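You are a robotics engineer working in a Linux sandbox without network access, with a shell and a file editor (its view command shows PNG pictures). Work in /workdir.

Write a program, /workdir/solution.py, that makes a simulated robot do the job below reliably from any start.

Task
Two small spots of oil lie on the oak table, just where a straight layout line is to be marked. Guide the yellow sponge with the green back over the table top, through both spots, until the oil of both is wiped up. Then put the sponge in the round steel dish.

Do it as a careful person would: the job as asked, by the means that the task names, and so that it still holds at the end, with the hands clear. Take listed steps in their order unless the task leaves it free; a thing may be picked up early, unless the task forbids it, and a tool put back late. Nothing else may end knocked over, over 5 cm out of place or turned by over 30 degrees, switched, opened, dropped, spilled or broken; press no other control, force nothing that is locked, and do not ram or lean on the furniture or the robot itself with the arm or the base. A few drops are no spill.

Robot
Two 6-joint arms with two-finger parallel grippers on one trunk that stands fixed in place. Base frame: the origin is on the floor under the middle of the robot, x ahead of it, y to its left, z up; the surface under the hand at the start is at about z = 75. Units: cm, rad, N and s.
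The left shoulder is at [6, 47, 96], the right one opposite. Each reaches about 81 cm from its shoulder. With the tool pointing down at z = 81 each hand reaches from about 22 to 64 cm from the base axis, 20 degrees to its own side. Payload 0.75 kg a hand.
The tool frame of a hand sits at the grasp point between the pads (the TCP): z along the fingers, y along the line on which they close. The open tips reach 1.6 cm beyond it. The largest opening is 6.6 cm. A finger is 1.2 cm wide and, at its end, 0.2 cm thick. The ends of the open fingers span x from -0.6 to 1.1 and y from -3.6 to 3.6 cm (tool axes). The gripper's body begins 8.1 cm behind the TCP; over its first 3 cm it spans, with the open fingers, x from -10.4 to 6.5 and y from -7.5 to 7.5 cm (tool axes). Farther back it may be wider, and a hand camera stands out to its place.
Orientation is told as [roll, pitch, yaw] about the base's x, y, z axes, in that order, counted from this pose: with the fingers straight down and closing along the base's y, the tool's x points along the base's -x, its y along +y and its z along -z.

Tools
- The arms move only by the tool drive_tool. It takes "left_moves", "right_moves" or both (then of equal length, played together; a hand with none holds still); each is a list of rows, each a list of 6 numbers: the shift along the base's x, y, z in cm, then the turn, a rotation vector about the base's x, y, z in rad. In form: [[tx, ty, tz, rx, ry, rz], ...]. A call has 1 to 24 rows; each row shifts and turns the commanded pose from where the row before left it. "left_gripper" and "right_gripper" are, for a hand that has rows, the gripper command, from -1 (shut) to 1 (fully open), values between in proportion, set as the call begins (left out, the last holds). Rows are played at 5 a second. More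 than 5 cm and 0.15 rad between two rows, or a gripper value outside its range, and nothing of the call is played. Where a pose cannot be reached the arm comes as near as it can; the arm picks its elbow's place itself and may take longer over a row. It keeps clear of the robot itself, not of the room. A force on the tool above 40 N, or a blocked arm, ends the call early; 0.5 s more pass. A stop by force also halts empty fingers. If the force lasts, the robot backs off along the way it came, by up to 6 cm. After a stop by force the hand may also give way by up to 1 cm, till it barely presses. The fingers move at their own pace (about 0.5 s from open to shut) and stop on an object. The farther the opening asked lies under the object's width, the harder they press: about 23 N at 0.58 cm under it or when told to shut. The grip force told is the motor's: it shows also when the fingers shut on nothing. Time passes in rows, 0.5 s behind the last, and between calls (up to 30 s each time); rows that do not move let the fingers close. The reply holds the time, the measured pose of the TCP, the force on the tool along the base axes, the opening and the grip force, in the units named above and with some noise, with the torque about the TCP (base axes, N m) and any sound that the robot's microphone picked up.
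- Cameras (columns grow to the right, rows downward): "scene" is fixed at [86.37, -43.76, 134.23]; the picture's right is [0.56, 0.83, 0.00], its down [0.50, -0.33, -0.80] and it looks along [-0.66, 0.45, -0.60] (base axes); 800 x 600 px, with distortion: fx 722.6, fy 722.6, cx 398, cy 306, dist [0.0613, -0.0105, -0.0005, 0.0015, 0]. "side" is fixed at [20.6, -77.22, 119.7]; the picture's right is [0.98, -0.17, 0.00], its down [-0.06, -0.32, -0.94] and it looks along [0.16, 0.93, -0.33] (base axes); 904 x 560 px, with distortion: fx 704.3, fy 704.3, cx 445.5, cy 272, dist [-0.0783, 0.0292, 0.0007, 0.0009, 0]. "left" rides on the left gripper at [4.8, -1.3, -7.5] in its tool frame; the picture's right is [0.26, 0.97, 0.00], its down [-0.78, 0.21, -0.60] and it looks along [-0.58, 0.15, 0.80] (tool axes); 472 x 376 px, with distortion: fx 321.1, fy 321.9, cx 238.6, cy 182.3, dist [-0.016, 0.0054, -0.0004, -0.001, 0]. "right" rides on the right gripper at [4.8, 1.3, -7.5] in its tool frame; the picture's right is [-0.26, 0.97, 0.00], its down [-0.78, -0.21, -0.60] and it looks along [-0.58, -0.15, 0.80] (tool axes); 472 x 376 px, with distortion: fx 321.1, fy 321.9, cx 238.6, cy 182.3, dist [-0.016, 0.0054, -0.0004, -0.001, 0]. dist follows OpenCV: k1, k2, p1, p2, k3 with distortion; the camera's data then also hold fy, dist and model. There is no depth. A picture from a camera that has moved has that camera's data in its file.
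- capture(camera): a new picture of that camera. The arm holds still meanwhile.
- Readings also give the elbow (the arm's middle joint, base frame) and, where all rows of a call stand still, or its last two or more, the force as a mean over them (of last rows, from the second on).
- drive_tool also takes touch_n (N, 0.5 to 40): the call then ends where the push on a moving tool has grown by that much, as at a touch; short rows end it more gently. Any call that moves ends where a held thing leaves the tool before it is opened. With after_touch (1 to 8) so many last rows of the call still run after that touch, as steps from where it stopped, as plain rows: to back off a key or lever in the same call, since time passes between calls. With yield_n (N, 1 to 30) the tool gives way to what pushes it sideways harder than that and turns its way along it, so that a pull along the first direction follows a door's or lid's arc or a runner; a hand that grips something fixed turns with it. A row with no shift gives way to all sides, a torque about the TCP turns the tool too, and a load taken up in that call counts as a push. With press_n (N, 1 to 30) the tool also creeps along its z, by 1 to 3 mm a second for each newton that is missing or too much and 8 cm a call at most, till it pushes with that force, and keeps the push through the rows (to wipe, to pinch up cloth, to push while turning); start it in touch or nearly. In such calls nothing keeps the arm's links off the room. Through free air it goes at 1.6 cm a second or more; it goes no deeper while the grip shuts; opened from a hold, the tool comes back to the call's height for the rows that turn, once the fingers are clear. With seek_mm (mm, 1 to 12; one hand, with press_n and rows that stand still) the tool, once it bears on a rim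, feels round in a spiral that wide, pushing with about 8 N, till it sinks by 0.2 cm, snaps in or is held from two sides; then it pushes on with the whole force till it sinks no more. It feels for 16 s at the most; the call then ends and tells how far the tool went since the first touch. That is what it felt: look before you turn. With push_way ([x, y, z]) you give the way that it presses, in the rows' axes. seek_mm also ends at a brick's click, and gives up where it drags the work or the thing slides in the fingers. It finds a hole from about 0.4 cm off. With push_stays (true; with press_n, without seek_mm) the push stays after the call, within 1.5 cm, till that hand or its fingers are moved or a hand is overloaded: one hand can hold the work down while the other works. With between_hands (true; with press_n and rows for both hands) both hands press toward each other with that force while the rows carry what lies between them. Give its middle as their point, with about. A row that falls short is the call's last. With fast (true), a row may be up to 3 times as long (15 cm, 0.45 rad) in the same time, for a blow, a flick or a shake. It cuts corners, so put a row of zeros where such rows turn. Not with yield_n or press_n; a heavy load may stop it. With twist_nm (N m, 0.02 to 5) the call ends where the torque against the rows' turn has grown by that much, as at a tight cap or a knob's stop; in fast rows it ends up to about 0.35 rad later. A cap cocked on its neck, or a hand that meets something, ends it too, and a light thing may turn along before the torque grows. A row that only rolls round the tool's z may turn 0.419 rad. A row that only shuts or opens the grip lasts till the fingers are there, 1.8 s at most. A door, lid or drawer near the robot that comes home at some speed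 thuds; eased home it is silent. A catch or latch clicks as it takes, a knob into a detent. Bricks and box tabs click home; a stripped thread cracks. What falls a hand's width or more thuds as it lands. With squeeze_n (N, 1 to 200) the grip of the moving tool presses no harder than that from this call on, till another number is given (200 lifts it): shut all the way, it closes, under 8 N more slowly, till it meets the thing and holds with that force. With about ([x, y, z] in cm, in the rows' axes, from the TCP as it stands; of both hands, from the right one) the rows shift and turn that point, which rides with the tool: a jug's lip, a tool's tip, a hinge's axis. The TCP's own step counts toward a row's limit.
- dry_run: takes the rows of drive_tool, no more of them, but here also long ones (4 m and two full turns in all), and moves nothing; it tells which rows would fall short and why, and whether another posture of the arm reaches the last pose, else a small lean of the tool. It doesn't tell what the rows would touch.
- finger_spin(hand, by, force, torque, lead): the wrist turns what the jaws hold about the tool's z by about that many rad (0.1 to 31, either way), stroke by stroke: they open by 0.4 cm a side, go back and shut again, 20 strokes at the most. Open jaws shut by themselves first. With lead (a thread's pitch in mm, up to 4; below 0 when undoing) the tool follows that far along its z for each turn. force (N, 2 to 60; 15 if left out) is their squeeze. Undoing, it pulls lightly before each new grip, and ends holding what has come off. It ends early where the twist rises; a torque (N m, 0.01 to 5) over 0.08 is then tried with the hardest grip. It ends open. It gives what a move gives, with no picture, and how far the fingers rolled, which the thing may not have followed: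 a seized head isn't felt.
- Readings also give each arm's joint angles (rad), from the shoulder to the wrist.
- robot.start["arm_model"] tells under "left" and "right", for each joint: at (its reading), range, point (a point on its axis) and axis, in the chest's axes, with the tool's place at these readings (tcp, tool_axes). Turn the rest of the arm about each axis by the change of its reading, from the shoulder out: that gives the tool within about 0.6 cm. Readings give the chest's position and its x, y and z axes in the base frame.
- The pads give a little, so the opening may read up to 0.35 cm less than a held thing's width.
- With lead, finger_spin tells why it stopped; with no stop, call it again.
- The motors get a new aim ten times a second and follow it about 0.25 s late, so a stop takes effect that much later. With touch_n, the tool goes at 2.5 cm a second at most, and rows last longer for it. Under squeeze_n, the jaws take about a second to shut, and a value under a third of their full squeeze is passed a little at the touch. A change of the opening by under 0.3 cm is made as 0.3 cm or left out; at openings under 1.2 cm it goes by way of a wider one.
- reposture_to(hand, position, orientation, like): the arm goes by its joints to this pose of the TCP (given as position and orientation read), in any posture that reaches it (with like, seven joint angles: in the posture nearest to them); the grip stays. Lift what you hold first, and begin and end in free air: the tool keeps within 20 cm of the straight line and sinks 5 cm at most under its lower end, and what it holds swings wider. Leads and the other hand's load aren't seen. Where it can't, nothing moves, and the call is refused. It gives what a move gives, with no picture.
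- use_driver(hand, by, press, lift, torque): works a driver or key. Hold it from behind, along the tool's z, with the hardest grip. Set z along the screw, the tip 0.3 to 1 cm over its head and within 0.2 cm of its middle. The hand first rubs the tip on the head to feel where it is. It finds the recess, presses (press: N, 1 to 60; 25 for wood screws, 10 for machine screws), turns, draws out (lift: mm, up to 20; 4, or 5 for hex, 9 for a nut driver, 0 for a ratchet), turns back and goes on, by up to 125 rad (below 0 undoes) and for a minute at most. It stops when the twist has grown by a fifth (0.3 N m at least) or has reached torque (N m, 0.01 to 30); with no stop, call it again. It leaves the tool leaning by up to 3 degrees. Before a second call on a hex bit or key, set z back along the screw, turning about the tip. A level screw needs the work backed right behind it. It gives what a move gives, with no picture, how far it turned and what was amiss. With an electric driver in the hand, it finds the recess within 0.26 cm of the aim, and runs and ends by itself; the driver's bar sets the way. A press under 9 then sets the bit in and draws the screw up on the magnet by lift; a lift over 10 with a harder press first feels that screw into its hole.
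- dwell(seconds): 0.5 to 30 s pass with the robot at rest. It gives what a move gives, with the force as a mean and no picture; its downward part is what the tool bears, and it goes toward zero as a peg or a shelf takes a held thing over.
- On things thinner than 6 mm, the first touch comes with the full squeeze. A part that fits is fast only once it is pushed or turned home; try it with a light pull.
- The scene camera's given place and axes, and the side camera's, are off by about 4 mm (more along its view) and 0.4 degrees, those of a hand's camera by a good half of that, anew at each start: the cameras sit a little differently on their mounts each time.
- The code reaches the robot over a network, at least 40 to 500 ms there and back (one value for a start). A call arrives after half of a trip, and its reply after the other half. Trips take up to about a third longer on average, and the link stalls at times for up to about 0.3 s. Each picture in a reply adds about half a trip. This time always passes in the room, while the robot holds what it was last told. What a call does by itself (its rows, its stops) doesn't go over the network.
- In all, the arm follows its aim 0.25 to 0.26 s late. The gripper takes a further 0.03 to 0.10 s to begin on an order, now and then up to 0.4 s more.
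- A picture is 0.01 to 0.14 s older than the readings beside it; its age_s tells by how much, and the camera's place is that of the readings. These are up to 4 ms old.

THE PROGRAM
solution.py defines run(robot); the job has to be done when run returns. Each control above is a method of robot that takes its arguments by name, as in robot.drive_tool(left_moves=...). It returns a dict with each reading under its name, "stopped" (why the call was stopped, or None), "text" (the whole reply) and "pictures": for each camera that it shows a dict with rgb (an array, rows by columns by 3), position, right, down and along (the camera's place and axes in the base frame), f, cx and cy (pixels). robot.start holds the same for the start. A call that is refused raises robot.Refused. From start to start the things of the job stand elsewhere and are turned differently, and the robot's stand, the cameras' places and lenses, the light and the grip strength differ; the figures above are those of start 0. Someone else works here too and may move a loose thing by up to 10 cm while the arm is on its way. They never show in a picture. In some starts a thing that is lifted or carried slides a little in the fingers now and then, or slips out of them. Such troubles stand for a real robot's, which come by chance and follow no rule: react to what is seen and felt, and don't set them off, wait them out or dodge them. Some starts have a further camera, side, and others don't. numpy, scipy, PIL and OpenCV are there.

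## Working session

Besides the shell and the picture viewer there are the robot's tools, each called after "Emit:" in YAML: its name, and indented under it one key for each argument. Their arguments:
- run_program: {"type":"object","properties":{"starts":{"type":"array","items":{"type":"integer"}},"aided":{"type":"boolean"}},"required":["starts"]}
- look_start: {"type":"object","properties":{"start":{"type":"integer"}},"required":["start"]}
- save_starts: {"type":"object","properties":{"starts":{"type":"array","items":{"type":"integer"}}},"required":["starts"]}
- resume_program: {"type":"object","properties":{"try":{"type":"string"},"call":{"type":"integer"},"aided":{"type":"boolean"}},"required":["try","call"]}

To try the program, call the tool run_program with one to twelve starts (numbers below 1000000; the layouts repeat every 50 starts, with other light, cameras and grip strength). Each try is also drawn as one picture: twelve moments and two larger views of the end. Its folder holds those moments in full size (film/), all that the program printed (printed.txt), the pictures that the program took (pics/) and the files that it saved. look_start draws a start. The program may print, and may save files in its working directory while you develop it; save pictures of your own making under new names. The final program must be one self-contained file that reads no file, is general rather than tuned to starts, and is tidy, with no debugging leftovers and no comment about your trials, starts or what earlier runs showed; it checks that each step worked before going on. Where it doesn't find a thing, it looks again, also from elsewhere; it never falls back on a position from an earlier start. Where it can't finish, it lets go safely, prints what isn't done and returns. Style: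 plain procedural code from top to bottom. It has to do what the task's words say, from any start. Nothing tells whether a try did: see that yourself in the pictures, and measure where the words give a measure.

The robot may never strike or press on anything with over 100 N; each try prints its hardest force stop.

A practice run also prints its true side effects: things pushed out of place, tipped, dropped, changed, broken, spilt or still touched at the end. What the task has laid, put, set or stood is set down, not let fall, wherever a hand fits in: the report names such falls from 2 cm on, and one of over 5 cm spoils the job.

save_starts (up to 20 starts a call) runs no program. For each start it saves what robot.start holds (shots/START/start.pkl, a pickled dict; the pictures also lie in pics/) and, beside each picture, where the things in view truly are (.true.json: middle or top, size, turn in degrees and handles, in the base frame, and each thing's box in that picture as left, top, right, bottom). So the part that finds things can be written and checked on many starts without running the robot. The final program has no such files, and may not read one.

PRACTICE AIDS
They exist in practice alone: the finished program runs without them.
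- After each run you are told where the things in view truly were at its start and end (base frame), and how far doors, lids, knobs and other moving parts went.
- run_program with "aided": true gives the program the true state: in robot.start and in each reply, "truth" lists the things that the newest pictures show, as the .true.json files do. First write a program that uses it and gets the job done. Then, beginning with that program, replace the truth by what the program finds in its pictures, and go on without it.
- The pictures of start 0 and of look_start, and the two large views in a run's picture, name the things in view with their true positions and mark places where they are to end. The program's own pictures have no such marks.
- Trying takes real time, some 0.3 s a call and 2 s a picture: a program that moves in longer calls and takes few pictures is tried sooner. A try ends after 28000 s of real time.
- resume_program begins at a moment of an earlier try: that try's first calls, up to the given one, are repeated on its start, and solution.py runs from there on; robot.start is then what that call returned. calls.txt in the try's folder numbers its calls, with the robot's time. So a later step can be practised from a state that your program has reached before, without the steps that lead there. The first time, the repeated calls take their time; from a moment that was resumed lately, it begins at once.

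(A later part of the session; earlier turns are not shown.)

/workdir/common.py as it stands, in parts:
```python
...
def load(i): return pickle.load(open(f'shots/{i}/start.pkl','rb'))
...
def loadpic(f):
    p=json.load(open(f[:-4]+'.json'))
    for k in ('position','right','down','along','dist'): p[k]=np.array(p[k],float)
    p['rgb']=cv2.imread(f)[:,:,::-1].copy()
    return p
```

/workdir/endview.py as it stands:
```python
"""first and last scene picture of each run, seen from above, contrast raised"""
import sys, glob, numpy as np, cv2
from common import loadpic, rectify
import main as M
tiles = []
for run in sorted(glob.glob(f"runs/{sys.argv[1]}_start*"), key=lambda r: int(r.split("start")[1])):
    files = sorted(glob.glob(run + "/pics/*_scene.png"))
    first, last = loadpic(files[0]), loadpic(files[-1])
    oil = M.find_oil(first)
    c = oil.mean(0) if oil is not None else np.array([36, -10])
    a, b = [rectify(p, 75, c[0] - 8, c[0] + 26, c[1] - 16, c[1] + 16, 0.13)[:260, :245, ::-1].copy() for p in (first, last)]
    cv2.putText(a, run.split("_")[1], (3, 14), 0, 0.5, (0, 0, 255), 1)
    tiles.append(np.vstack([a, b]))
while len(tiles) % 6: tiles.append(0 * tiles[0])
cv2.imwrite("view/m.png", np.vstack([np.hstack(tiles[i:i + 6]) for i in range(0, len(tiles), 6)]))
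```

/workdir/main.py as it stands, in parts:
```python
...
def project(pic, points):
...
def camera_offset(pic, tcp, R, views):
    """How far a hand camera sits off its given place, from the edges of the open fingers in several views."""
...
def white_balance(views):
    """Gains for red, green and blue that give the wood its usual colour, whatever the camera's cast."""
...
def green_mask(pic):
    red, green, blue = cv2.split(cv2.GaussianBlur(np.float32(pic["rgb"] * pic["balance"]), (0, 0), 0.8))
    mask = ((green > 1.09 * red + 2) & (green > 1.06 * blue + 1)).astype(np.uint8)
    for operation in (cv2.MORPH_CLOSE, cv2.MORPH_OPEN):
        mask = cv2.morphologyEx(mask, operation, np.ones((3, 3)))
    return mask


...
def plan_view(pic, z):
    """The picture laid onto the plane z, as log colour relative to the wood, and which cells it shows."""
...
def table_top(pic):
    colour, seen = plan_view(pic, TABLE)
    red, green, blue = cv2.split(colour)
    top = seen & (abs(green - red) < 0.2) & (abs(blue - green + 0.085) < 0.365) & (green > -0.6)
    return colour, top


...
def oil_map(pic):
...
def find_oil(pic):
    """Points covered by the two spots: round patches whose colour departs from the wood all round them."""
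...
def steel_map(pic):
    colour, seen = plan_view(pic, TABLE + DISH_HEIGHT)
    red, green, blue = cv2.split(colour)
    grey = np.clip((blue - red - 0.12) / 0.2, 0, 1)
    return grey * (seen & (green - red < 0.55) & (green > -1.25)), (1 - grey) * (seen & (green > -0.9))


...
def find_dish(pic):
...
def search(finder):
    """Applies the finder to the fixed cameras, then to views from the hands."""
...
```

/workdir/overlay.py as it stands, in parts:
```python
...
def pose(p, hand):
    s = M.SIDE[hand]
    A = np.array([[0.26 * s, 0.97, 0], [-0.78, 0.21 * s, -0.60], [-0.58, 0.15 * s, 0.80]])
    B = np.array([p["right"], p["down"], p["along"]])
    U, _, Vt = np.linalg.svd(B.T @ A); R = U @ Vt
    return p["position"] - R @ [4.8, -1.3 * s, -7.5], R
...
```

View /workdir/view/m.png

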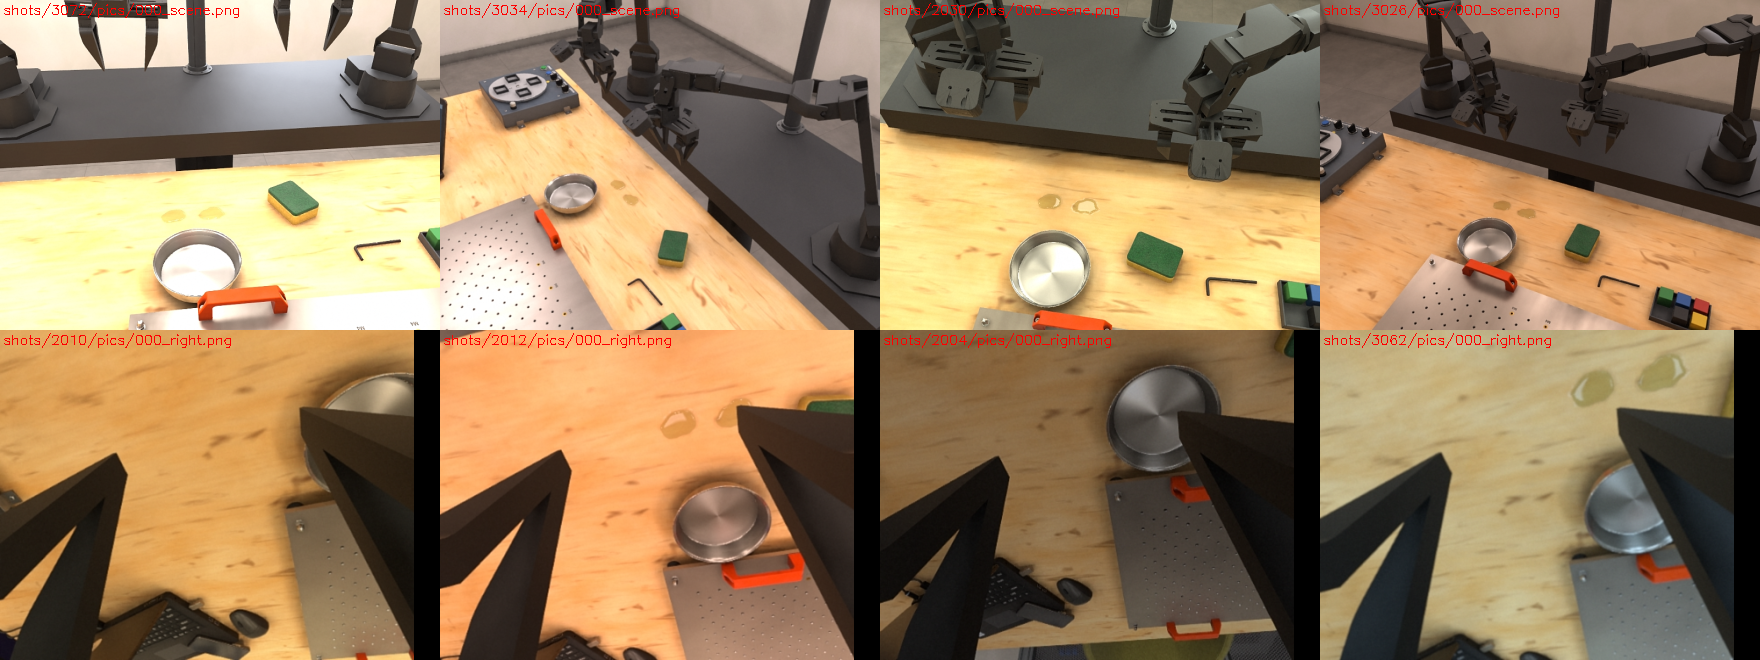

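```bash
cd /workdir && cat > t_over.py <<'EOF'
import sys, pickle, numpy as np, cv2
import main as M
np.set_printoptions(precision=2, suppress=True, linewidth=200)
rows = []
for n in sys.argv[1:]:
    pic = pickle.load(open(f"shots/{n}/start.pkl", "rb"))["pictures"]["scene"]
    pic = {k: np.asarray(v) if isinstance(v, list) else v for k, v in pic.items()}
    colour, seen = M.plan_view(pic, 75); _, top = M.table_top(pic); oily, clean = M.oil_map(pic); steel, wood = M.steel_map(pic)
    px = M.project(pic, np.array([[30, 0, 75], [30, -30, 75], [40, 20, 75], [24, 0, 75]])).astype(int)
    print(n, [pic["rgb"][y, x].tolist() for x, y in px if 0 <= x < 800 and 0 <= y < 600], "oil", M.find_oil(pic) is not None, "dish", M.find_dish(pic))
    v = np.clip(np.exp(colour) * [220, 180, 130], 0, 255).astype(np.uint8)[..., ::-1]
    m = np.zeros_like(v); m[top] = 50; m[clean] = 110; m[oily > 0] = (0, 255, 255)
    rows.append(np.hstack([v, m, (255 * np.dstack([steel, 0.5 * wood, 0.5 * wood])).astype(np.uint8)]))
cv2.imwrite("view/m.png", np.vstack(rows))
EOF
python t_over.py 3072 2030; ls shots/*/pics/000_side.png | wc -l; ls -d shots/* | wc -l
```

```text
3072 [[255, 255, 196], [255, 255, 191], [255, 229, 151], [254, 255, 181]] oil False dish None
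2030 [[255, 227, 141], [255, 228, 147], [254, 227, 137], [255, 226, 144]] oil True dish [ 46.09 -14.69]
200
200
```

View /workdir/view/m.png

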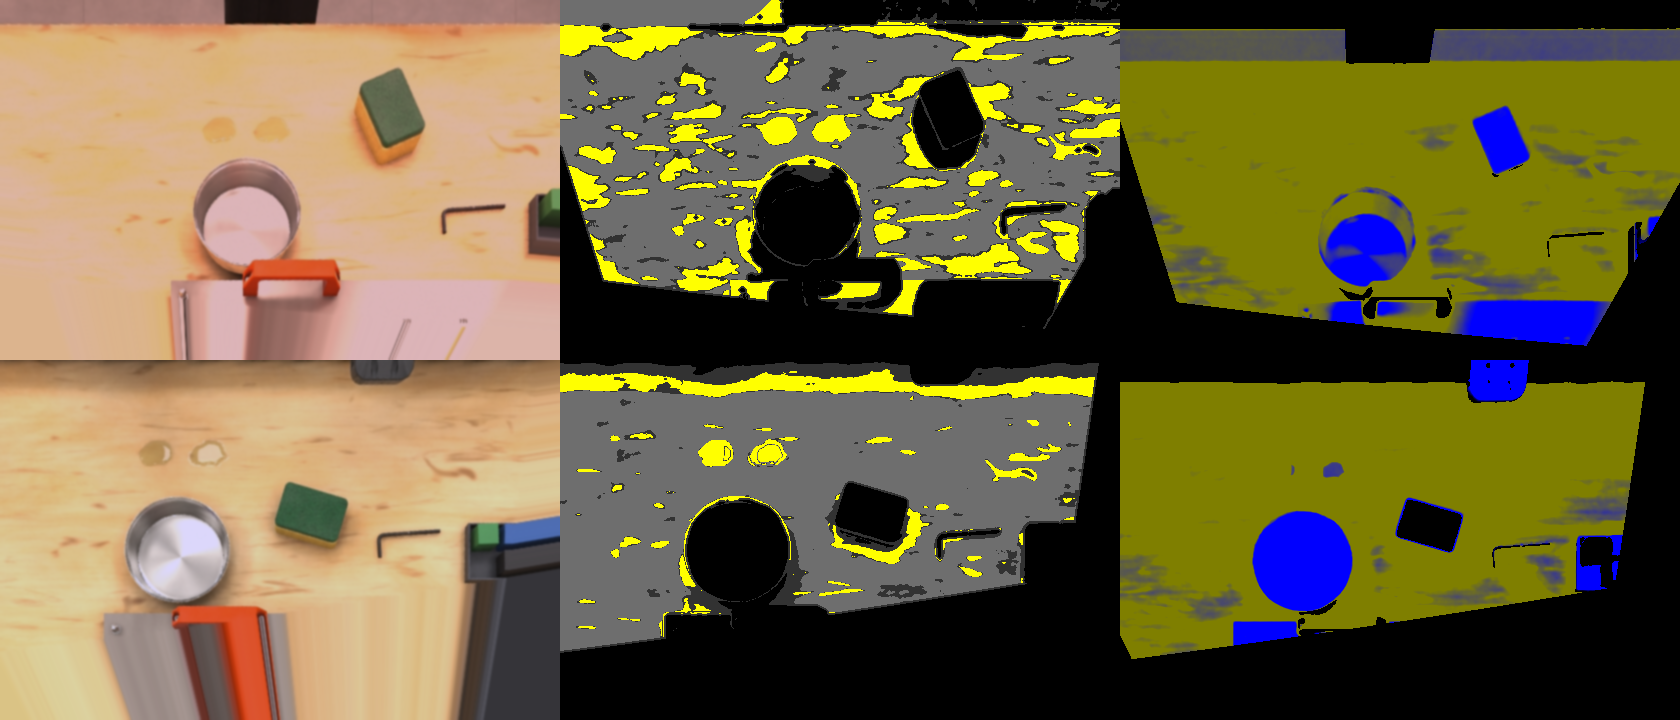

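Emit:
run_program:
  starts: [3072,2034,2012,2010,2004,3062,3049,3044]

```text
start 3072: the program ran to its end; ended at 241 s after 135 calls; force stops 0; side effects: none; picture: runs/048_start3072/film.png
truly, at the start (base frame, cm): sponge middle [36.0, 15.8, 76.6]; parts dish top [52.0, -5.0, 76.4], turned -90.0 degrees; steel parts dish middle [52.0, -5.0, 77.1], turned -90.0 degrees; hex key middle [49.5, 29.0, 75.2], turned -86.0 degrees; green practice cube middle [49.3, 39.7, 76.8], turned -88.0 degrees
truly, at the end (base frame, cm): sponge middle [52.7, -5.1, 78.0]; parts dish top [52.0, -5.1, 76.4], turned -91.0 degrees; turntable power switch middle [30.2, -60.0, 82.3], turned to 0.0 degrees (shut 0.0, open 60.0); turntable mode switch middle [30.2, -65.5, 82.3], turned to 0.0 degrees (shut 0.0, open 60.0); blue practice cube middle [49.3, 43.5, 76.8], turned -90.0 degrees; red practice cube middle [49.3, 47.3, 76.8], turned -92.0 degrees; green practice cube middle [49.3, 39.7, 76.8], turned -88.0 degrees; cube tray middle [51.2, 43.5, 75.8], turned -90.0 degrees; black practice cube middle [53.1, 43.5, 76.8], turned -89.0 degrees; yellow practice cube middle [53.1, 47.3, 76.8], turned -91.0 degrees; thumb screw middle [52.5, 54.8, 76.4], turned -90.0 degrees; hex key middle [49.5, 29.0, 75.2], turned -86.0 degrees; turntable disc middle [44.5, -71.0, 82.2], turned to 0.0 degrees (shut 0.0, open 360.0); thumb screw middle [52.5, 58.4, 76.4], turned -90.0 degrees; thumb screw middle [52.5, 62.0, 76.4], turned -90.0 degrees; yellow box stop release knob middle [68.5, 44.7, 87.4], turned to -0.0 degrees (shut 0.0, open 40.0)
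truly, parts that move: yellow box stop release knob turns from 0 (shut) to 40 (open) degrees: -0 at the start, -0 to -0 on the way, -0 at the end; turntable power switch turns from 0 (shut) to 60 (open) degrees: 0 at the start, 0 to 0 on the way, 0 at the end; turntable mode switch turns from 0 (shut) to 60 (open) degrees: 0 at the start, 0 to 0 on the way, 0 at the end; turntable disc turns from 0 (shut) to 360 (open) degrees: 0 at the start, 0 to 0 on the way, 0 at the end
Done.
sponge [35.5 15.6 78.2] left y0.4 t0.00 s43 STOP(37s stopped in row 4 (left hand): the held t w3.8) oh4.4 grasp [0.5 0.4] slide6.5 slide4.2 STOP(79s stopped in row 2 (left hand): the held t w3.6) slide3.4 LETGO True | sponge [30.6  8.2 78.2] right y2.0 t0.40 s56 oh4.4 grasp [ 0.8 -0.1] oh3.8 oil144 oh3.8 oil109 film0.005 oh3.9 slide5.4 LETGO True | sponge [52.2 -5.2 79.6] flat

start 2034: the program ran to its end; ended at 224 s after 114 calls; force stops 0; side effects: none; picture: runs/048_start2034/film.png
truly, at the start (base frame, cm): sponge middle [36.7, 17.1, 76.6]; parts dish top [50.6, -15.0, 76.4], turned -95.0 degrees; hex key middle [49.5, 24.0, 75.2], turned -86.0 degrees; green practice cube middle [49.3, 34.7, 76.8], turned -88.0 degrees; steel parts dish middle [50.6, -15.0, 77.1], turned -95.0 degrees; blue practice cube middle [49.3, 38.5, 76.8], turned -90.0 degrees; cube tray middle [51.2, 38.5, 75.8], turned -90.0 degrees; black practice cube middle [53.1, 38.5, 76.8], turned -89.0 degrees; red practice cube middle [49.3, 42.3, 76.8], turned -92.0 degrees; yellow practice cube middle [53.1, 42.3, 76.8], turned -91.0 degrees
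truly, at the end (base frame, cm): sponge middle [50.8, -14.6, 78.0]; parts dish top [50.5, -15.0, 76.4], turned -94.0 degrees; turntable power switch middle [30.2, -65.0, 82.3], turned to 0.0 degrees (shut 0.0, open 60.0); red practice cube middle [49.3, 42.3, 76.8], turned -92.0 degrees; blue practice cube middle [49.3, 38.5, 76.8], turned -90.0 degrees; green practice cube middle [49.3, 34.7, 76.8], turned -88.0 degrees; yellow practice cube middle [53.1, 42.3, 76.8], turned -91.0 degrees; turntable mode switch middle [30.2, -70.5, 82.3], turned to 0.0 degrees (shut 0.0, open 60.0); cube tray middle [51.2, 38.5, 75.8], turned -90.0 degrees; black practice cube middle [53.1, 38.5, 76.8], turned -89.0 degrees; thumb screw middle [52.5, 49.8, 76.4], turned -90.0 degrees; thumb screw middle [52.5, 53.4, 76.4], turned -90.0 degrees; thumb screw middle [52.5, 57.0, 76.4], turned -90.0 degrees; hex key middle [49.5, 24.0, 75.2], turned -86.0 degrees; yellow box stop release knob middle [68.5, 39.7, 87.4], turned to -0.0 degrees (shut 0.0, open 40.0); turntable disc middle [44.5, -76.0, 82.2], turned to 0.0 degrees (shut 0.0, open 360.0)
truly, parts that move: yellow box stop release knob turns from 0 (shut) to 40 (open) degrees: -0 at the start, -0 to -0 on the way, -0 at the end; yellow box stop button slides from 0 (shut) to 5 (open) mm: -0 at the start, -0 to -0 on the way, -0 at the end; turntable power switch turns from 0 (shut) to 60 (open) degrees: 0 at the start, 0 to 0 on the way, 0 at the end; turntable mode switch turns from 0 (shut) to 60 (open) degrees: 0 at the start, 0 to 0 on the way, 0 at the end; turntable disc turns from 0 (shut) to 360 (open) degrees: 0 at the start, 0 to 0 on the way, 0 at the end
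Done.
sponge [36.8 17.6 78.2] left y0.8 t0.00 s43 STOP(39s stopped in row 2 (left hand): the held t w3.6) oh4.8 grasp [-0.2 -0.7] slide6.2 LETGO True | sponge [30.9  5.4 78.2] right y2.1 t0.40 s54 STOP(107s stopped in row 1 (right hand): the held  w3.6) oh4.5 grasp [-0.1 -0.3] oh3.6 oil0 oh3.2 oil0 film0.008 oh3.6 slide5.1 LETGO True | sponge [ 50.7 -14.1  79.6] flat

start 2012: the program ran to its end; ended at 176 s after 116 calls; force stops 0; side effects: none; picture: runs/048_start2012/film.png
truly, at the start (base frame, cm): sponge middle [45.5, 4.6, 76.6]; parts dish top [57.0, -10.0, 76.4], turned -90.0 degrees; hex key middle [54.5, 24.0, 75.2], turned -86.0 degrees; green practice cube middle [54.3, 34.7, 76.8], turned -88.0 degrees; steel parts dish middle [57.0, -10.0, 77.1], turned -90.0 degrees; blue practice cube middle [54.3, 38.5, 76.8], turned -90.0 degrees; cube tray middle [56.2, 38.5, 75.8], turned -90.0 degrees; black practice cube middle [58.1, 38.5, 76.8], turned -89.0 degrees; red practice cube middle [54.3, 42.3, 76.8], turned -92.0 degrees; yellow practice cube middle [58.1, 42.3, 76.8], turned -91.0 degrees
truly, at the end (base frame, cm): sponge middle [56.9, -9.5, 78.0]; parts dish top [56.6, -10.0, 76.4], turned -89.0 degrees; turntable power switch middle [35.2, -65.0, 82.3], turned to 0.0 degrees (shut 0.0, open 60.0); turntable mode switch middle [35.2, -70.5, 82.3], turned to 0.0 degrees (shut 0.0, open 60.0); red practice cube middle [54.3, 42.3, 76.8], turned -92.0 degrees; blue practice cube middle [54.3, 38.5, 76.8], turned -90.0 degrees; green practice cube middle [54.3, 34.7, 76.8], turned -88.0 degrees; cube tray middle [56.2, 38.5, 75.8], turned -90.0 degrees; yellow practice cube middle [58.1, 42.3, 76.8], turned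 -91.0 degrees; black practice cube middle [58.1, 38.5, 76.8], turned -89.0 degrees; thumb screw middle [57.5, 49.8, 76.4], turned -90.0 degrees; turntable speed switch middle [35.2, -76.0, 82.3], turned to 0.0 degrees (shut 0.0, open 60.0); thumb screw middle [57.5, 53.4, 76.4], turned -90.0 degrees; thumb screw middle [57.5, 57.0, 76.4], turned -90.0 degrees; hex key middle [54.5, 24.0, 75.2], turned -86.0 degrees; turntable disc middle [49.5, -76.0, 82.2], turned to 0.0 degrees (shut 0.0, open 360.0)
truly, parts that move: turntable power switch turns from 0 (shut) to 60 (open) degrees: 0 at the start, 0 to 0 on the way, 0 at the end; turntable mode switch turns from 0 (shut) to 60 (open) degrees: 0 at the start, 0 to 0 on the way, 0 at the end; turntable speed switch turns from 0 (shut) to 60 (open) degrees: 0 at the start, 0 to 0 on the way, 0 at the end; turntable disc turns from 0 (shut) to 360 (open) degrees: 0 at the start, 0 to 0 on the way, 0 at the end; turntable reset button slides from 0 (shut) to 3 (open) mm: -0 at the start, -0 to -0 on the way, -0 at the end; yellow box stop release knob turns from 0 (shut) to 40 (open) degrees: -0 at the start, -0 to -0 on the way, -0 at the end; yellow box stop button slides from 0 (shut) to 5 (open) mm: -0 at the start, -0 to -0 on the way, -0 at the end
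Done.
sponge [45.3  5.1 78.2] left y-0.2 t0.35 s52 STOP(27s stopped in row 4 (left hand): the held t w3.7) oh4.2 grasp [ 0.2 -0.8] STOP(31s stopped in row 6 (left hand): the held t w3.8) slide6.8 LETGO True | sponge [32.1  0.9 78.2] right y2.1 t0.40 s51 STOP(80s stopped in row 3 (right hand): the held  w3.6) oh1.4 grasp [-0.6  0.4] oh0.6 oil0 oh0.6 oil0 film0.010 oh0.7 slide5.3 LETGO True | sponge [56.5 -8.9 79.6] flat

start 2010: the program ran to its end; ended at 179 s after 114 calls; force stops 0; side effects: none; picture: runs/048_start2010/film.png
truly, at the start (base frame, cm): sponge middle [40.9, 19.3, 76.6]; parts dish top [52.0, -5.0, 76.4], turned -90.0 degrees; hex key middle [49.5, 29.0, 75.2], turned -86.0 degrees; steel parts dish middle [52.0, -5.0, 77.1], turned -90.0 degrees; green practice cube middle [49.3, 39.7, 76.8], turned -88.0 degrees; blue practice cube middle [49.3, 43.5, 76.8], turned -90.0 degrees; black practice cube middle [53.1, 43.5, 76.8], turned -89.0 degrees; cube tray middle [51.2, 43.5, 75.8], turned -90.0 degrees; yellow practice cube middle [53.1, 47.3, 76.8], turned -91.0 degrees; yellow stop box middle [68.5, 45.4, 82.3], turned -90.0 degrees
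truly, at the end (base frame, cm): sponge middle [52.4, -4.5, 78.0]; parts dish top [51.9, -5.2, 76.4], turned -91.0 degrees; turntable power switch middle [30.2, -60.0, 82.3], turned to 0.0 degrees (shut 0.0, open 60.0); turntable mode switch middle [30.2, -65.5, 82.3], turned to 0.0 degrees (shut 0.0, open 60.0); blue practice cube middle [49.3, 43.5, 76.8], turned -90.0 degrees; green practice cube middle [49.3, 39.7, 76.8], turned -88.0 degrees; turntable speed switch middle [30.2, -71.0, 82.3], turned to 0.0 degrees (shut 0.0, open 60.0); cube tray middle [51.2, 43.5, 75.8], turned -90.0 degrees; hex key middle [49.5, 29.0, 75.2], turned -86.0 degrees; turntable disc middle [44.5, -71.0, 82.2], turned to 0.0 degrees (shut 0.0, open 360.0); turntable reset button middle [30.2, -76.5, 81.7], slid to -0.0 (shut 0.0, open 0.3); turntable start button middle [30.2, -82.0, 81.7], slid to -0.0 (shut 0.0, open 0.3)
truly, parts that move: yellow box stop release knob turns from 0 (shut) to 40 (open) degrees: -0 at the start, -0 to -0 on the way, -0 at the end; turntable power switch turns from 0 (shut) to 60 (open) degrees: 0 at the start, 0 to 0 on the way, 0 at the end; turntable mode switch turns from 0 (shut) to 60 (open) degrees: 0 at the start, 0 to 0 on the way, 0 at the end; turntable speed switch turns from 0 (shut) to 60 (open) degrees: 0 at the start, 0 to 0 on the way, 0 at the end; turntable disc turns from 0 (shut) to 360 (open) degrees: 0 at the start, 0 to 0 on the way, 0 at the end; turntable reset button slides from 0 (shut) to 3 (open) mm: -0 at the start, -0 to -0 on the way, -0 at the end; turntable start button slides from 0 (shut) to 3 (open) mm: -0 at the start, -0 to -0 on the way, -0 at the end
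Done.
sponge [40.7 19.3 78.2] left y-1.2 t0.00 s44 oh4.0 grasp [ 1. -0.] slide6.6 LETGO True | sponge [31.   9.3 78.2] right y1.8 t0.40 s56 oh9.4 grasp [ 0.4 -0. ] oh9.2 oil0 oh9.3 oil0 film0.012 oh9.4 slide5.0 LETGO True | sponge [52.2 -4.6 79.6] flat

start 2004: the program ran to its end; ended at 131 s after 81 calls; force stops 0; side effects: none; picture: runs/048_start2004/film.png
truly, at the start (base frame, cm): sponge middle [36.7, 1.9, 76.6]; parts dish top [46.3, -16.9, 76.4], turned -178.0 degrees; hex key middle [44.5, 19.0, 75.2], turned -86.0 degrees; steel parts dish middle [46.3, -16.9, 77.1], turned -178.0 degrees; green practice cube middle [44.3, 29.7, 76.8], turned -88.0 degrees; blue practice cube middle [44.3, 33.5, 76.8], turned -90.0 degrees; black practice cube middle [48.1, 33.5, 76.8], turned -89.0 degrees; cube tray middle [46.2, 33.5, 75.8], turned -90.0 degrees; red practice cube middle [44.3, 37.3, 76.8], turned -92.0 degrees; yellow practice cube middle [48.1, 37.3, 76.8], turned -91.0 degrees
truly, at the end (base frame, cm): sponge middle [47.1, -16.8, 78.0]; parts dish top [46.3, -16.9, 76.4], turned -178.0 degrees; red practice cube middle [44.3, 37.3, 76.8], turned -92.0 degrees; blue practice cube middle [44.3, 33.5, 76.8], turned -90.0 degrees; thumb screw middle [47.5, 44.8, 76.4], turned -90.0 degrees; thumb screw middle [47.5, 48.4, 76.4], turned -90.0 degrees; yellow practice cube middle [48.1, 37.3, 76.8], turned -91.0 degrees; turntable power switch middle [25.2, -70.0, 82.3], turned to 0.0 degrees (shut 0.0, open 60.0); thumb screw middle [47.5, 52.0, 76.4], turned -90.0 degrees; green practice cube middle [44.3, 29.7, 76.8], turned -88.0 degrees; black practice cube middle [48.1, 33.5, 76.8], turned -89.0 degrees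; cube tray middle [46.2, 33.5, 75.8], turned -90.0 degrees; turntable mode switch middle [25.2, -75.5, 82.3], turned to 0.0 degrees (shut 0.0, open 60.0); yellow box stop release knob middle [63.5, 34.7, 87.4], turned to -0.0 degrees (shut 0.0, open 40.0); hex key middle [44.5, 19.0, 75.2], turned -86.0 degrees; steel parts dish middle [46.3, -16.9, 77.1], turned -178.0 degrees
truly, parts that move: yellow box stop release knob turns from 0 (shut) to 40 (open) degrees: -0 at the start, -0 to -0 on the way, -0 at the end; turntable power switch turns from 0 (shut) to 60 (open) degrees: 0 at the start, 0 to 0 on the way, 0 at the end; turntable mode switch turns from 0 (shut) to 60 (open) degrees: 0 at the start, 0 to 0 on the way, 0 at the end
Done.
sponge [35.9  1.7 78.2] right y-0.3 t0.40 s56 oh4.7 grasp [ 1.5 -0.9] oh3.7 oil0 oh3.8 oil0 film0.016 oh3.7 slide5.7 slide1.2 LETGO True | sponge [ 46.5 -16.9  79.6] flat

start 3062: the program ran to its end; ended at 182 s after 123 calls; force stops 0; side effects: none; picture: runs/048_start3062/film.png
truly, at the start (base frame, cm): sponge middle [45.5, 4.6, 76.6]; parts dish top [57.0, -10.0, 76.4], turned -90.0 degrees; steel parts dish middle [57.0, -10.0, 77.1], turned -90.0 degrees; hex key middle [54.5, 24.0, 75.2], turned -86.0 degrees; green practice cube middle [54.3, 34.7, 76.8], turned -88.0 degrees; blue practice cube middle [54.3, 38.5, 76.8], turned -90.0 degrees; cube tray middle [56.2, 38.5, 75.8], turned -90.0 degrees; black practice cube middle [58.1, 38.5, 76.8], turned -89.0 degrees; red practice cube middle [54.3, 42.3, 76.8], turned -92.0 degrees
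truly, at the end (base frame, cm): sponge middle [57.2, -9.6, 78.0]; parts dish top [56.9, -10.1, 76.4], turned -90.0 degrees; turntable power switch middle [35.2, -65.0, 82.3], turned to 0.0 degrees (shut 0.0, open 60.0); red practice cube middle [54.3, 42.3, 76.8], turned -92.0 degrees; blue practice cube middle [54.3, 38.5, 76.8], turned -90.0 degrees; green practice cube middle [54.3, 34.7, 76.8], turned -88.0 degrees; cube tray middle [56.2, 38.5, 75.8], turned -90.0 degrees; yellow practice cube middle [58.1, 42.3, 76.8], turned -91.0 degrees; black practice cube middle [58.1, 38.5, 76.8], turned -89.0 degrees; thumb screw middle [57.5, 49.8, 76.4], turned -90.0 degrees; thumb screw middle [57.5, 53.4, 76.4], turned -90.0 degrees; thumb screw middle [57.5, 57.0, 76.4], turned -90.0 degrees; hex key middle [54.5, 24.0, 75.2], turned -86.0 degrees; turntable disc middle [49.5, -76.0, 82.2], turned to 0.0 degrees (shut 0.0, open 360.0)
truly, parts that move: turntable power switch turns from 0 (shut) to 60 (open) degrees: 0 at the start, 0 to 0 on the way, 0 at the end; turntable disc turns from 0 (shut) to 360 (open) degrees: 0 at the start, 0 to 0 on the way, 0 at the end; yellow box stop release knob turns from 0 (shut) to 40 (open) degrees: -0 at the start, -0 to -0 on the way, -0 at the end; yellow box stop button slides from 0 (shut) to 5 (open) mm: -0 at the start, -0 to -0 on the way, -0 at the end
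Done.
sponge [45.4  3.7 78.2] left y-0.2 t0.35 s53 STOP(25s stopped in row 1 (left hand): the held t w3.5) oh3.9 grasp [-0.   0.5] slide7.0 LETGO True | sponge [31.8 -0.2 78.2] right y2.1 t0.40 s50 STOP(74s stopped in row 3 (right hand): the held  w3.1) oh3.9 grasp [-0.6  1.9] oh3.1 oil0 oh3.0 oil0 film0.024 oh3.1 oil0 film0.008 oh2.9 slide5.3 LETGO True | sponge [ 57.1 -10.4  79.6] flat

start 3049: the program ran to its end; ended at 175 s after 112 calls; force stops 0; side effects: none; picture: runs/048_start3049/film.png
truly, at the start (base frame, cm): sponge middle [33.3, 17.2, 76.6]; parts dish top [52.0, -5.0, 76.4], turned -90.0 degrees; steel parts dish middle [52.0, -5.0, 77.1], turned -90.0 degrees; hex key middle [49.5, 29.0, 75.2], turned -86.0 degrees; green practice cube middle [49.3, 39.7, 76.8], turned -88.0 degrees
truly, at the end (base frame, cm): sponge middle [51.8, -4.2, 78.0]; parts dish top [51.8, -4.9, 76.4], turned -87.0 degrees; turntable power switch middle [30.2, -60.0, 82.3], turned to 0.0 degrees (shut 0.0, open 60.0); turntable mode switch middle [30.2, -65.5, 82.3], turned to 0.0 degrees (shut 0.0, open 60.0); blue practice cube middle [49.3, 43.5, 76.8], turned -90.0 degrees; red practice cube middle [49.3, 47.3, 76.8], turned -92.0 degrees; green practice cube middle [49.3, 39.7, 76.8], turned -88.0 degrees; cube tray middle [51.2, 43.5, 75.8], turned -90.0 degrees; black practice cube middle [53.1, 43.5, 76.8], turned -89.0 degrees; yellow practice cube middle [53.1, 47.3, 76.8], turned -91.0 degrees; turntable speed switch middle [30.2, -71.0, 82.3], turned to 0.0 degrees (shut 0.0, open 60.0); thumb screw middle [52.5, 54.8, 76.4], turned -90.0 degrees; hex key middle [49.5, 29.0, 75.2], turned -86.0 degrees; turntable disc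 middle [44.5, -71.0, 82.2], turned to 0.0 degrees (shut 0.0, open 360.0); thumb screw middle [52.5, 58.4, 76.4], turned -90.0 degrees; thumb screw middle [52.5, 62.0, 76.4], turned -90.0 degrees
truly, parts that move: yellow box stop release knob turns from 0 (shut) to 40 (open) degrees: -0 at the start, -0 to -0 on the way, -0 at the end; yellow box stop button slides from 0 (shut) to 5 (open) mm: -0 at the start, -0 to -0 on the way, -0 at the end; turntable power switch turns from 0 (shut) to 60 (open) degrees: 0 at the start, 0 to 0 on the way, 0 at the end; turntable mode switch turns from 0 (shut) to 60 (open) degrees: 0 at the start, 0 to 0 on the way, 0 at the end; turntable speed switch turns from 0 (shut) to 60 (open) degrees: 0 at the start, 0 to 0 on the way, 0 at the end; turntable disc turns from 0 (shut) to 360 (open) degrees: 0 at the start, 0 to 0 on the way, 0 at the end; turntable reset button slides from 0 (shut) to 3 (open) mm: -0 at the start, -0 to -0 on the way, -0 at the end; turntable start button slides from 0 (shut) to 3 (open) mm: -0 at the start, -0 to -0 on the way, -0 at the end
Done.
sponge [33.9 17.  78.2] left y0.4 t0.00 s41 STOP(28s stopped in row 2 (left hand): the held t w3.6) oh4.8 grasp [-0.4 -0. ] slide6.3 LETGO True | sponge [30.9  8.8 78.2] right y2.0 t0.40 s56 STOP(78s stopped in row 2 (right hand): the held  w3.7) oh5.5 grasp [-0.7 -0.2] oh5.0 oil0 oh5.0 oil0 film0.016 oh5.0 slide5.4 LETGO True | sponge [52.3 -4.2 79.6] flat

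start 3044: the program ran to its end; ended at 196 s after 124 calls; force stops 0; side effects: none; picture: runs/048_start3044/film.png
truly, at the start (base frame, cm): sponge middle [45.6, 5.6, 76.6]; parts dish top [52.0, -15.0, 76.4], turned -90.0 degrees; hex key middle [49.5, 19.0, 75.2], turned -86.0 degrees; steel parts dish middle [52.0, -15.0, 77.1], turned -90.0 degrees; green practice cube middle [49.3, 29.7, 76.8], turned -88.0 degrees; blue practice cube middle [49.3, 33.5, 76.8], turned -90.0 degrees; cube tray middle [51.2, 33.5, 75.8], turned -90.0 degrees; black practice cube middle [53.1, 33.5, 76.8], turned -89.0 degrees; red practice cube middle [49.3, 37.3, 76.8], turned -92.0 degrees; yellow practice cube middle [53.1, 37.3, 76.8], turned -91.0 degrees
truly, at the end (base frame, cm): sponge middle [52.6, -15.5, 78.0]; parts dish top [52.0, -15.3, 76.4], turned -94.0 degrees; red practice cube middle [49.3, 37.3, 76.8], turned -92.0 degrees; turntable power switch middle [30.2, -70.0, 82.3], turned to 0.0 degrees (shut 0.0, open 60.0); blue practice cube middle [49.3, 33.5, 76.8], turned -90.0 degrees; thumb screw middle [52.5, 44.8, 76.4], turned -90.0 degrees; green practice cube middle [49.3, 29.7, 76.8], turned -88.0 degrees; yellow practice cube middle [53.1, 37.3, 76.8], turned -91.0 degrees; thumb screw middle [52.5, 48.4, 76.4], turned -90.0 degrees; thumb screw middle [52.5, 52.0, 76.4], turned -90.0 degrees; cube tray middle [51.2, 33.5, 75.8], turned -90.0 degrees; black practice cube middle [53.1, 33.5, 76.8], turned -89.0 degrees; turntable mode switch middle [30.2, -75.5, 82.3], turned to 0.0 degrees (shut 0.0, open 60.0); hex key middle [49.5, 19.0, 75.2], turned -86.0 degrees; yellow box stop release knob middle [68.5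, 34.7, 87.4], turned to -0.0 degrees (shut 0.0, open 40.0); yellow box stop button middle [68.5, 34.7, 86.2], slid to -0.0 (shut 0.0, open 0.5)
truly, parts that move: yellow box stop release knob turns from 0 (shut) to 40 (open) degrees: -0 at the start, -0 to -0 on the way, -0 at the end; yellow box stop button slides from 0 (shut) to 5 (open) mm: -0 at the start, -0 to -0 on the way, -0 at the end; turntable power switch turns from 0 (shut) to 60 (open) degrees: 0 at the start, 0 to 0 on the way, 0 at the end; turntable mode switch turns from 0 (shut) to 60 (open) degrees: 0 at the start, 0 to 0 on the way, 0 at the end; turntable speed switch turns from 0 (shut) to 60 (open) degrees: 0 at the start, 0 to 0 on the way, 0 at the end; turntable disc turns from 0 (shut) to 360 (open) degrees: 0 at the start, 0 to 0 on the way, 0 at the end
Done.
sponge [44.6  7.6 78.2] left y-2.0 t0.00 s55 STOP(29s stopped in row 1 (left hand): the held t w3.5) oh4.4 grasp [ 1.1 -1.6] slide6.4 LETGO True | sponge [30.6  2.2 78.2] right y2.1 t0.40 s51 STOP(82s stopped in row 2 (right hand): the held  w3.5) oh3.9 grasp [ 1.2 -1.8] oh3.0 oil0 oh3.1 oil0 film0.027 oh3.0 oil0 film0.008 oh3.1 slide5.7 LETGO True | sponge [ 51.6 -14.   79.6] flat
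```

```bash
cd /workdir && for s in 2012 2010; do grep -B4 -A1 "^oh" runs/048_start$s/log.txt | sed -n 8,13p | cut -c1-160; done; cat > t_oh.py <<'EOF'
import sys, glob, numpy as np, cv2
from common import loadpic
import main as M
from overlay import pose
tiles = []
for run in sys.argv[1:]:
    fs = sorted(glob.glob(f"runs/{run}/pics/*_right.png")); views = [loadpic(f)["rgb"] for f in fs[:4]]
    p0 = loadpic(fs[0]); mount = M.camera_offset(p0, *pose(p0, "right"), views); bal = M.white_balance(views); print(run, bal)
    k = max(i for i in range(4, 16) if int(fs[i + 1][-13:-10]) - int(fs[i][-13:-10]) > 10 and i < 14 and pose(loadpic(fs[i]), "right")[0][0] < 40 and pose(loadpic(fs[i]), "right")[0][2] < 79.5)
    for f in fs[k:k + 2]:
        p = loadpic(f); tcp, R = pose(p, "right"); p["position"] = p["position"] + R @ mount; p["balance"] = bal
        im = (255 * (p["rgb"][..., ::-1] / 255.) ** 0.6).astype(np.uint8).copy()
        cv2.drawContours(im, cv2.findContours(M.green_mask(p), cv2.RETR_LIST, cv2.CHAIN_APPROX_NONE)[0], -1, (255, 0, 255), 1)
        for u, v in M.project(p, tcp + np.arange(10)[:, None] * (R @ [-np.cos(0.4), 0, np.sin(0.4)])): cv2.circle(im, (int(u), int(v)), 2, (0, 0, 255), -1)
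        tiles.append(im)
cv2.imwrite("view/oh.png", np.hstack(tiles))
EOF
python t_oh.py 048_start2012 048_start2010; python endview.py 048
```

```text
   sight [31.9  1.4 78. ] [117.2  -3.7  -0.3] misfit 0.07 tips [ 0.1 -3.4 -1.7] [ 0.2  3.2 -1.9]
   r t 80.0 p [32.1  1.4 77.8] err [0. 0. 0.] F [-0.8, -2.3, 1.3] w 3.58 7.8
STOP(80s stopped in row 3 (right hand): the held  w3.6)
   r t 81.4 p [32.1  1.4 77.8] err [0. 0. 0.] F [-0.4, -1.6, 1.3] w 3.58 7.6
oh1.4
GRASP True {'shift': [-0.58, 0.35], 'ahead': 0.14, 'floor': 77.78, 'spare': 1.32, 'tilt': 0.4, 'overhang': 1.4}
   sight [32.   9.5 78.7] [100.8   1.9   0.8] misfit 0.03 tips [ 0.8 -3.3 -1.4] [ 0.4  3.3 -1.4]
   r t 81.1 p [32.1  9.3 77.4] err [-0.2 -0.4 -0.5] F [5.7, 8.9, 1.7] w 6.6 0.2
   sight [32.   9.5 78.6] [101.1   1.8   0.9] misfit 0.03 tips [ 0.  -3.3 -2.9] [ 0.1  3.3 -2.8]
   r t 83.1 p [32.   9.3 77.3] err [-0.2 -0.4 -0.5] F [5.4, 8.6, 1.3] w 3.88 8.1
oh9.4
GRASP True {'shift': [0.36, -0.01], 'ahead': 0.24, 'floor': 77.34, 'spare': 0.33, 'tilt': 0.4, 'overhang': 9.4}
048_start2012 [0.97 1.   0.82]
048_start2010 [0.93 1.   1.19]
```

View /workdir/view/oh.png

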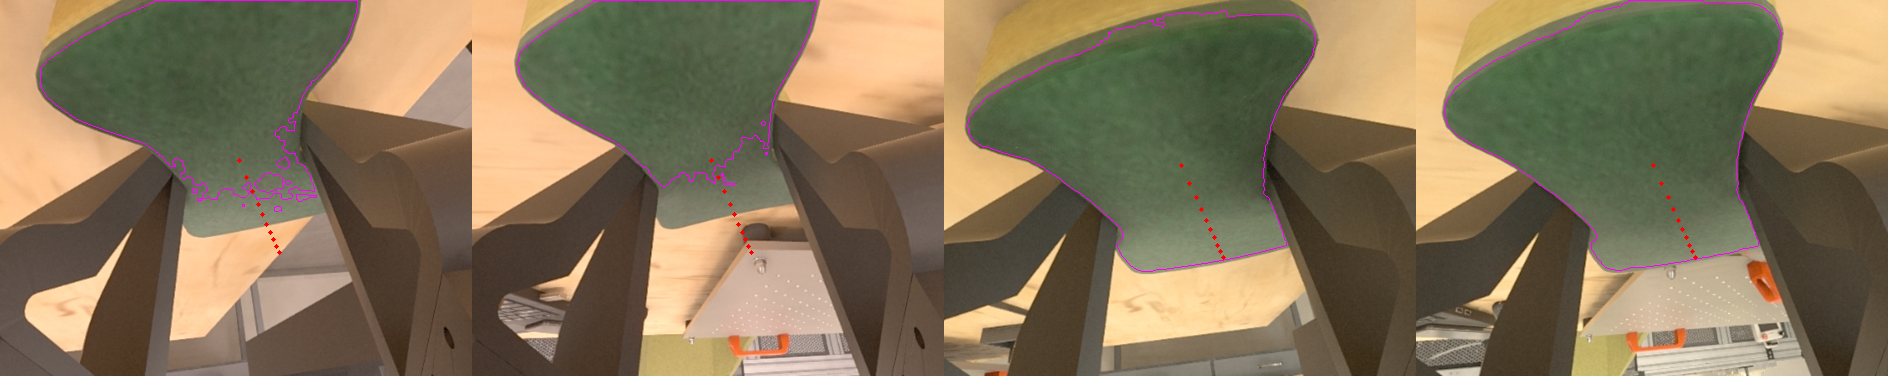

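View /workdir/view/m.png

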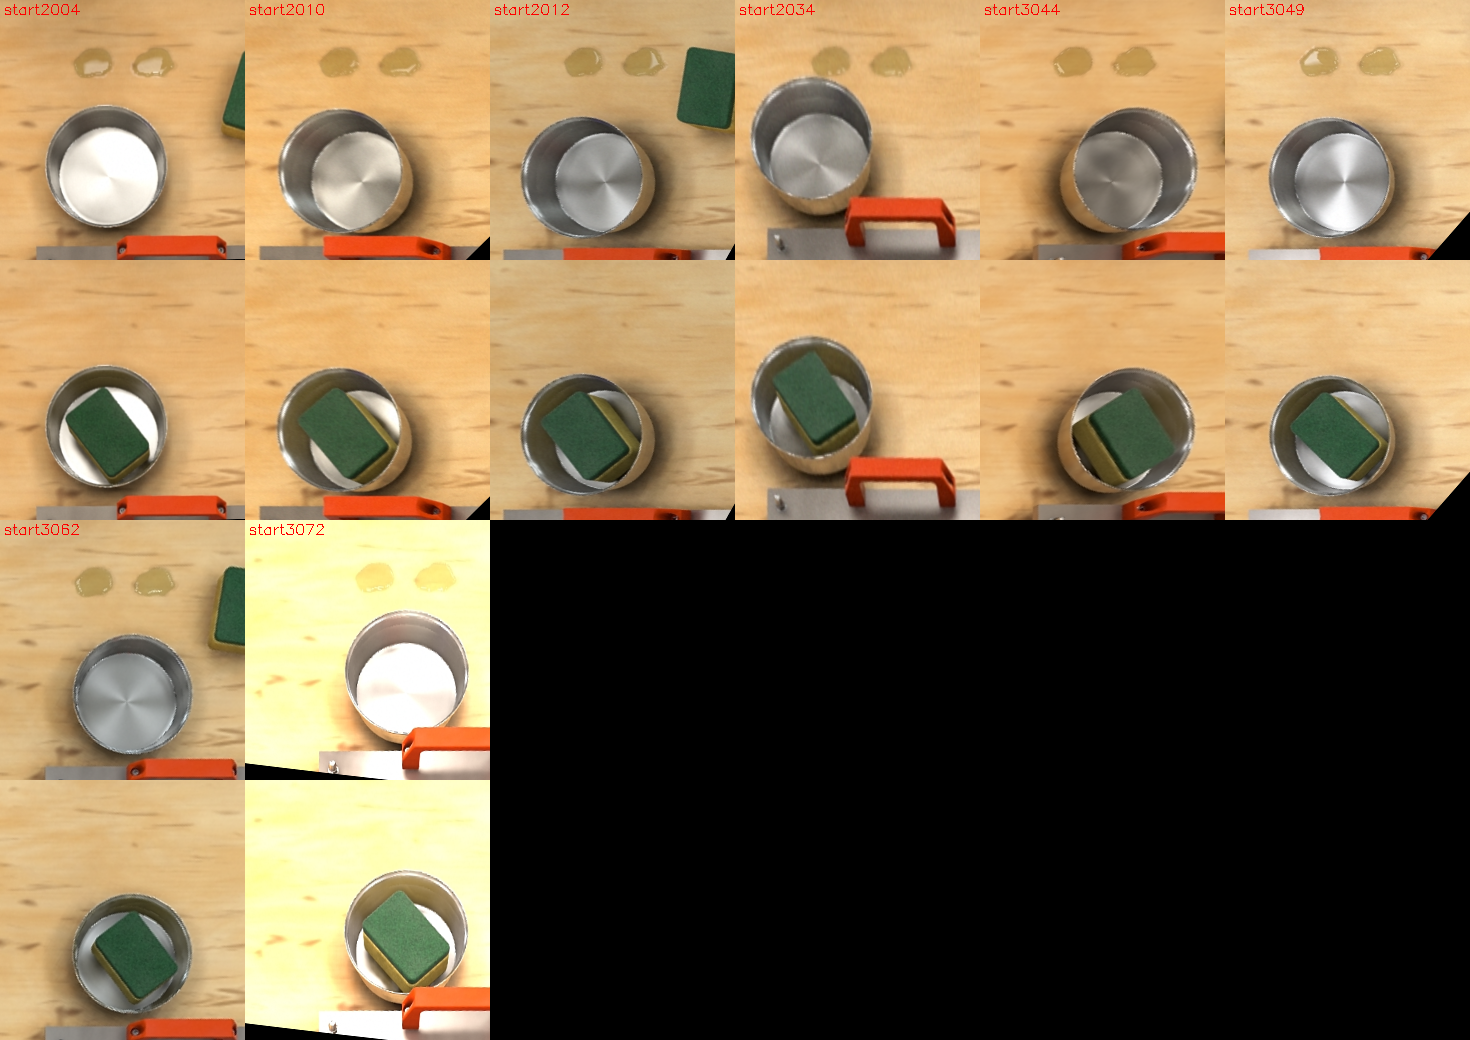

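```bash
cd /workdir && cat > t_bal.py <<'EOF'
import glob, pickle, numpy as np, cv2
import main as M
np.set_printoptions(precision=2, suppress=True, linewidth=200)
def new(views):
    red, green, blue = np.float32([view[::4, ::4] for view in views]).reshape(-1, 3).T + 1
    wood = (abs(green / blue - 1.6) < 0.3) & (abs(green / red - 0.76) < 0.16) & (red > 90) & (red < 250)
    if wood.sum() < 100: return np.ones(3), 0
    return np.array([np.median((green / red)[wood]) / 0.79, 1, np.median((green / blue)[wood]) / 1.5]), wood.mean()
n = 0
for run in sorted(glob.glob("runs/0[34]*")):
    if int(run[5:8]) < 34: continue
    for hand in M.SIDE:
        views = [cv2.imread(f)[..., ::-1] for f in sorted(glob.glob(f"{run}/pics/*_{hand}.png"))[:4]]
        a, (b, share) = M.white_balance(views), new(views); n += 1
        if abs(a - b).max() > 0.02 or share < 0.1: print(run, hand, len(views), a, b, "%.2f" % share)
for d in sorted(glob.glob("shots/[23]???")):
    views = [cv2.imread(d + "/pics/000_scene.png")[..., ::-1]]; a, (b, share) = M.white_balance(views), new(views)
    if abs(a - b).max() > 0.03 or share < 0.02: print(d, a, b, "%.3f" % share)
print(n)
EOF
python t_bal.py; python - <<'EOF'
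import glob, re, numpy as np
rows = []
vec = lambda s: np.array(s.split(), float)
for f in sorted(glob.glob("/workdir/runs/0[2-4][0-9]*/log.txt")):
    if f.split("/")[3][:3] in ("030", "031", "032", "033", "035", "042"): continue
    seq, pos = [], None
    for l in open(f):
        m = re.search(r"^\s+([lr]) t \S+ p \[(.*?)\] err \[(.*?)\]", l)
        if m: pos = (m.group(1), vec(m.group(2)), vec(m.group(3)))
        m = re.search(r"tips \[(.*?)\] \[(.*?)\]", l)
        if m: seq.append((pos, vec(m.group(1)), vec(m.group(2))))
        if l.startswith("GRASP True"):
            (h, p0, e0), a0, b0 = seq[-2]; (_, p1, e1), a1, b1 = seq[-1]
            out = p0[:2] - [6, 47 if h == "l" else -47]; out /= np.linalg.norm(out); d = (p1 - e1) - (p0 - e0)
            rows.append((d[:2] @ out, d[2], e0[2], p1[2] - p0[2] - d[2], (a0[2] + b0[2]) / 2, (a1[2] + b1[2]) / 2, h == "r"))
        if l.startswith("GRASP") or l.startswith("LETGO"): seq = []
a = np.array(rows); np.set_printoptions(precision=2, suppress=True, linewidth=200)
print(len(a), "radial, dz aim, err z before, overshoot, depth before, after, right"); print(a[np.argsort(a[:, 3])[:10]])
for lo, hi in ((-9, -0.3), (-0.3, -0.15), (-0.15, 0), (0, 9)):
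    s = a[(a[:, 0] > lo) & (a[:, 0] <= hi)]; print(lo, hi, len(s), np.percentile(s[:, 3], [0, 25, 50, 75, 100]) if len(s) else "")
EOF
```

```text
runs/041_start2034 right 4 [0.92 1.   0.97] [0.87 1.   1.1 ] 0.16
runs/042_start2034 right 4 [0.9  1.   1.02] [0.87 1.   1.1 ] 0.16
runs/048_start2012 right 4 [0.97 1.   0.82] [0.85 1.   1.08] 0.13
runs/048_start2034 right 4 [0.93 1.   0.96] [0.87 1.   1.1 ] 0.15
shots/3072 [0.96 1.   0.98] [0.96 1.   1.02] 0.009
114
130 radial, dz aim, err z before, overshoot, depth before, after, right
[[-0.27 -1.    0.2  -1.   -0.95 -2.9   1.  ]
 [-0.14 -0.4   0.5  -1.   -1.4  -2.85  1.  ]
 [-0.4  -0.5   0.4  -0.9  -1.3  -2.75  1.  ]
 [-0.18 -0.4   0.3  -0.8  -1.45 -2.75  1.  ]
 [-0.27 -1.   -0.2  -0.6  -0.85 -2.45  1.  ]
 [-0.33 -1.   -0.2  -0.4  -0.85 -2.25  1.  ]
 [-0.08 -0.4   0.3  -0.4  -1.5  -2.3   1.  ]
 [-0.13 -0.5   0.3  -0.4  -1.35 -2.3   1.  ]
 [-0.09 -0.4   0.4  -0.3  -1.4  -2.2   1.  ]
 [-0.05 -0.4   0.2  -0.3  -1.45 -2.15  1.  ]]
-9 -0.3 3 [-0.9  -0.65 -0.4  -0.15  0.1 ]
-0.3 -0.15 24 [-1.    0.    0.15  0.23  0.4 ]
-0.15 0 50 [-1.    0.    0.1   0.27  0.5 ]
0 9 53 [-0.1  0.   0.   0.1  0.4]
```

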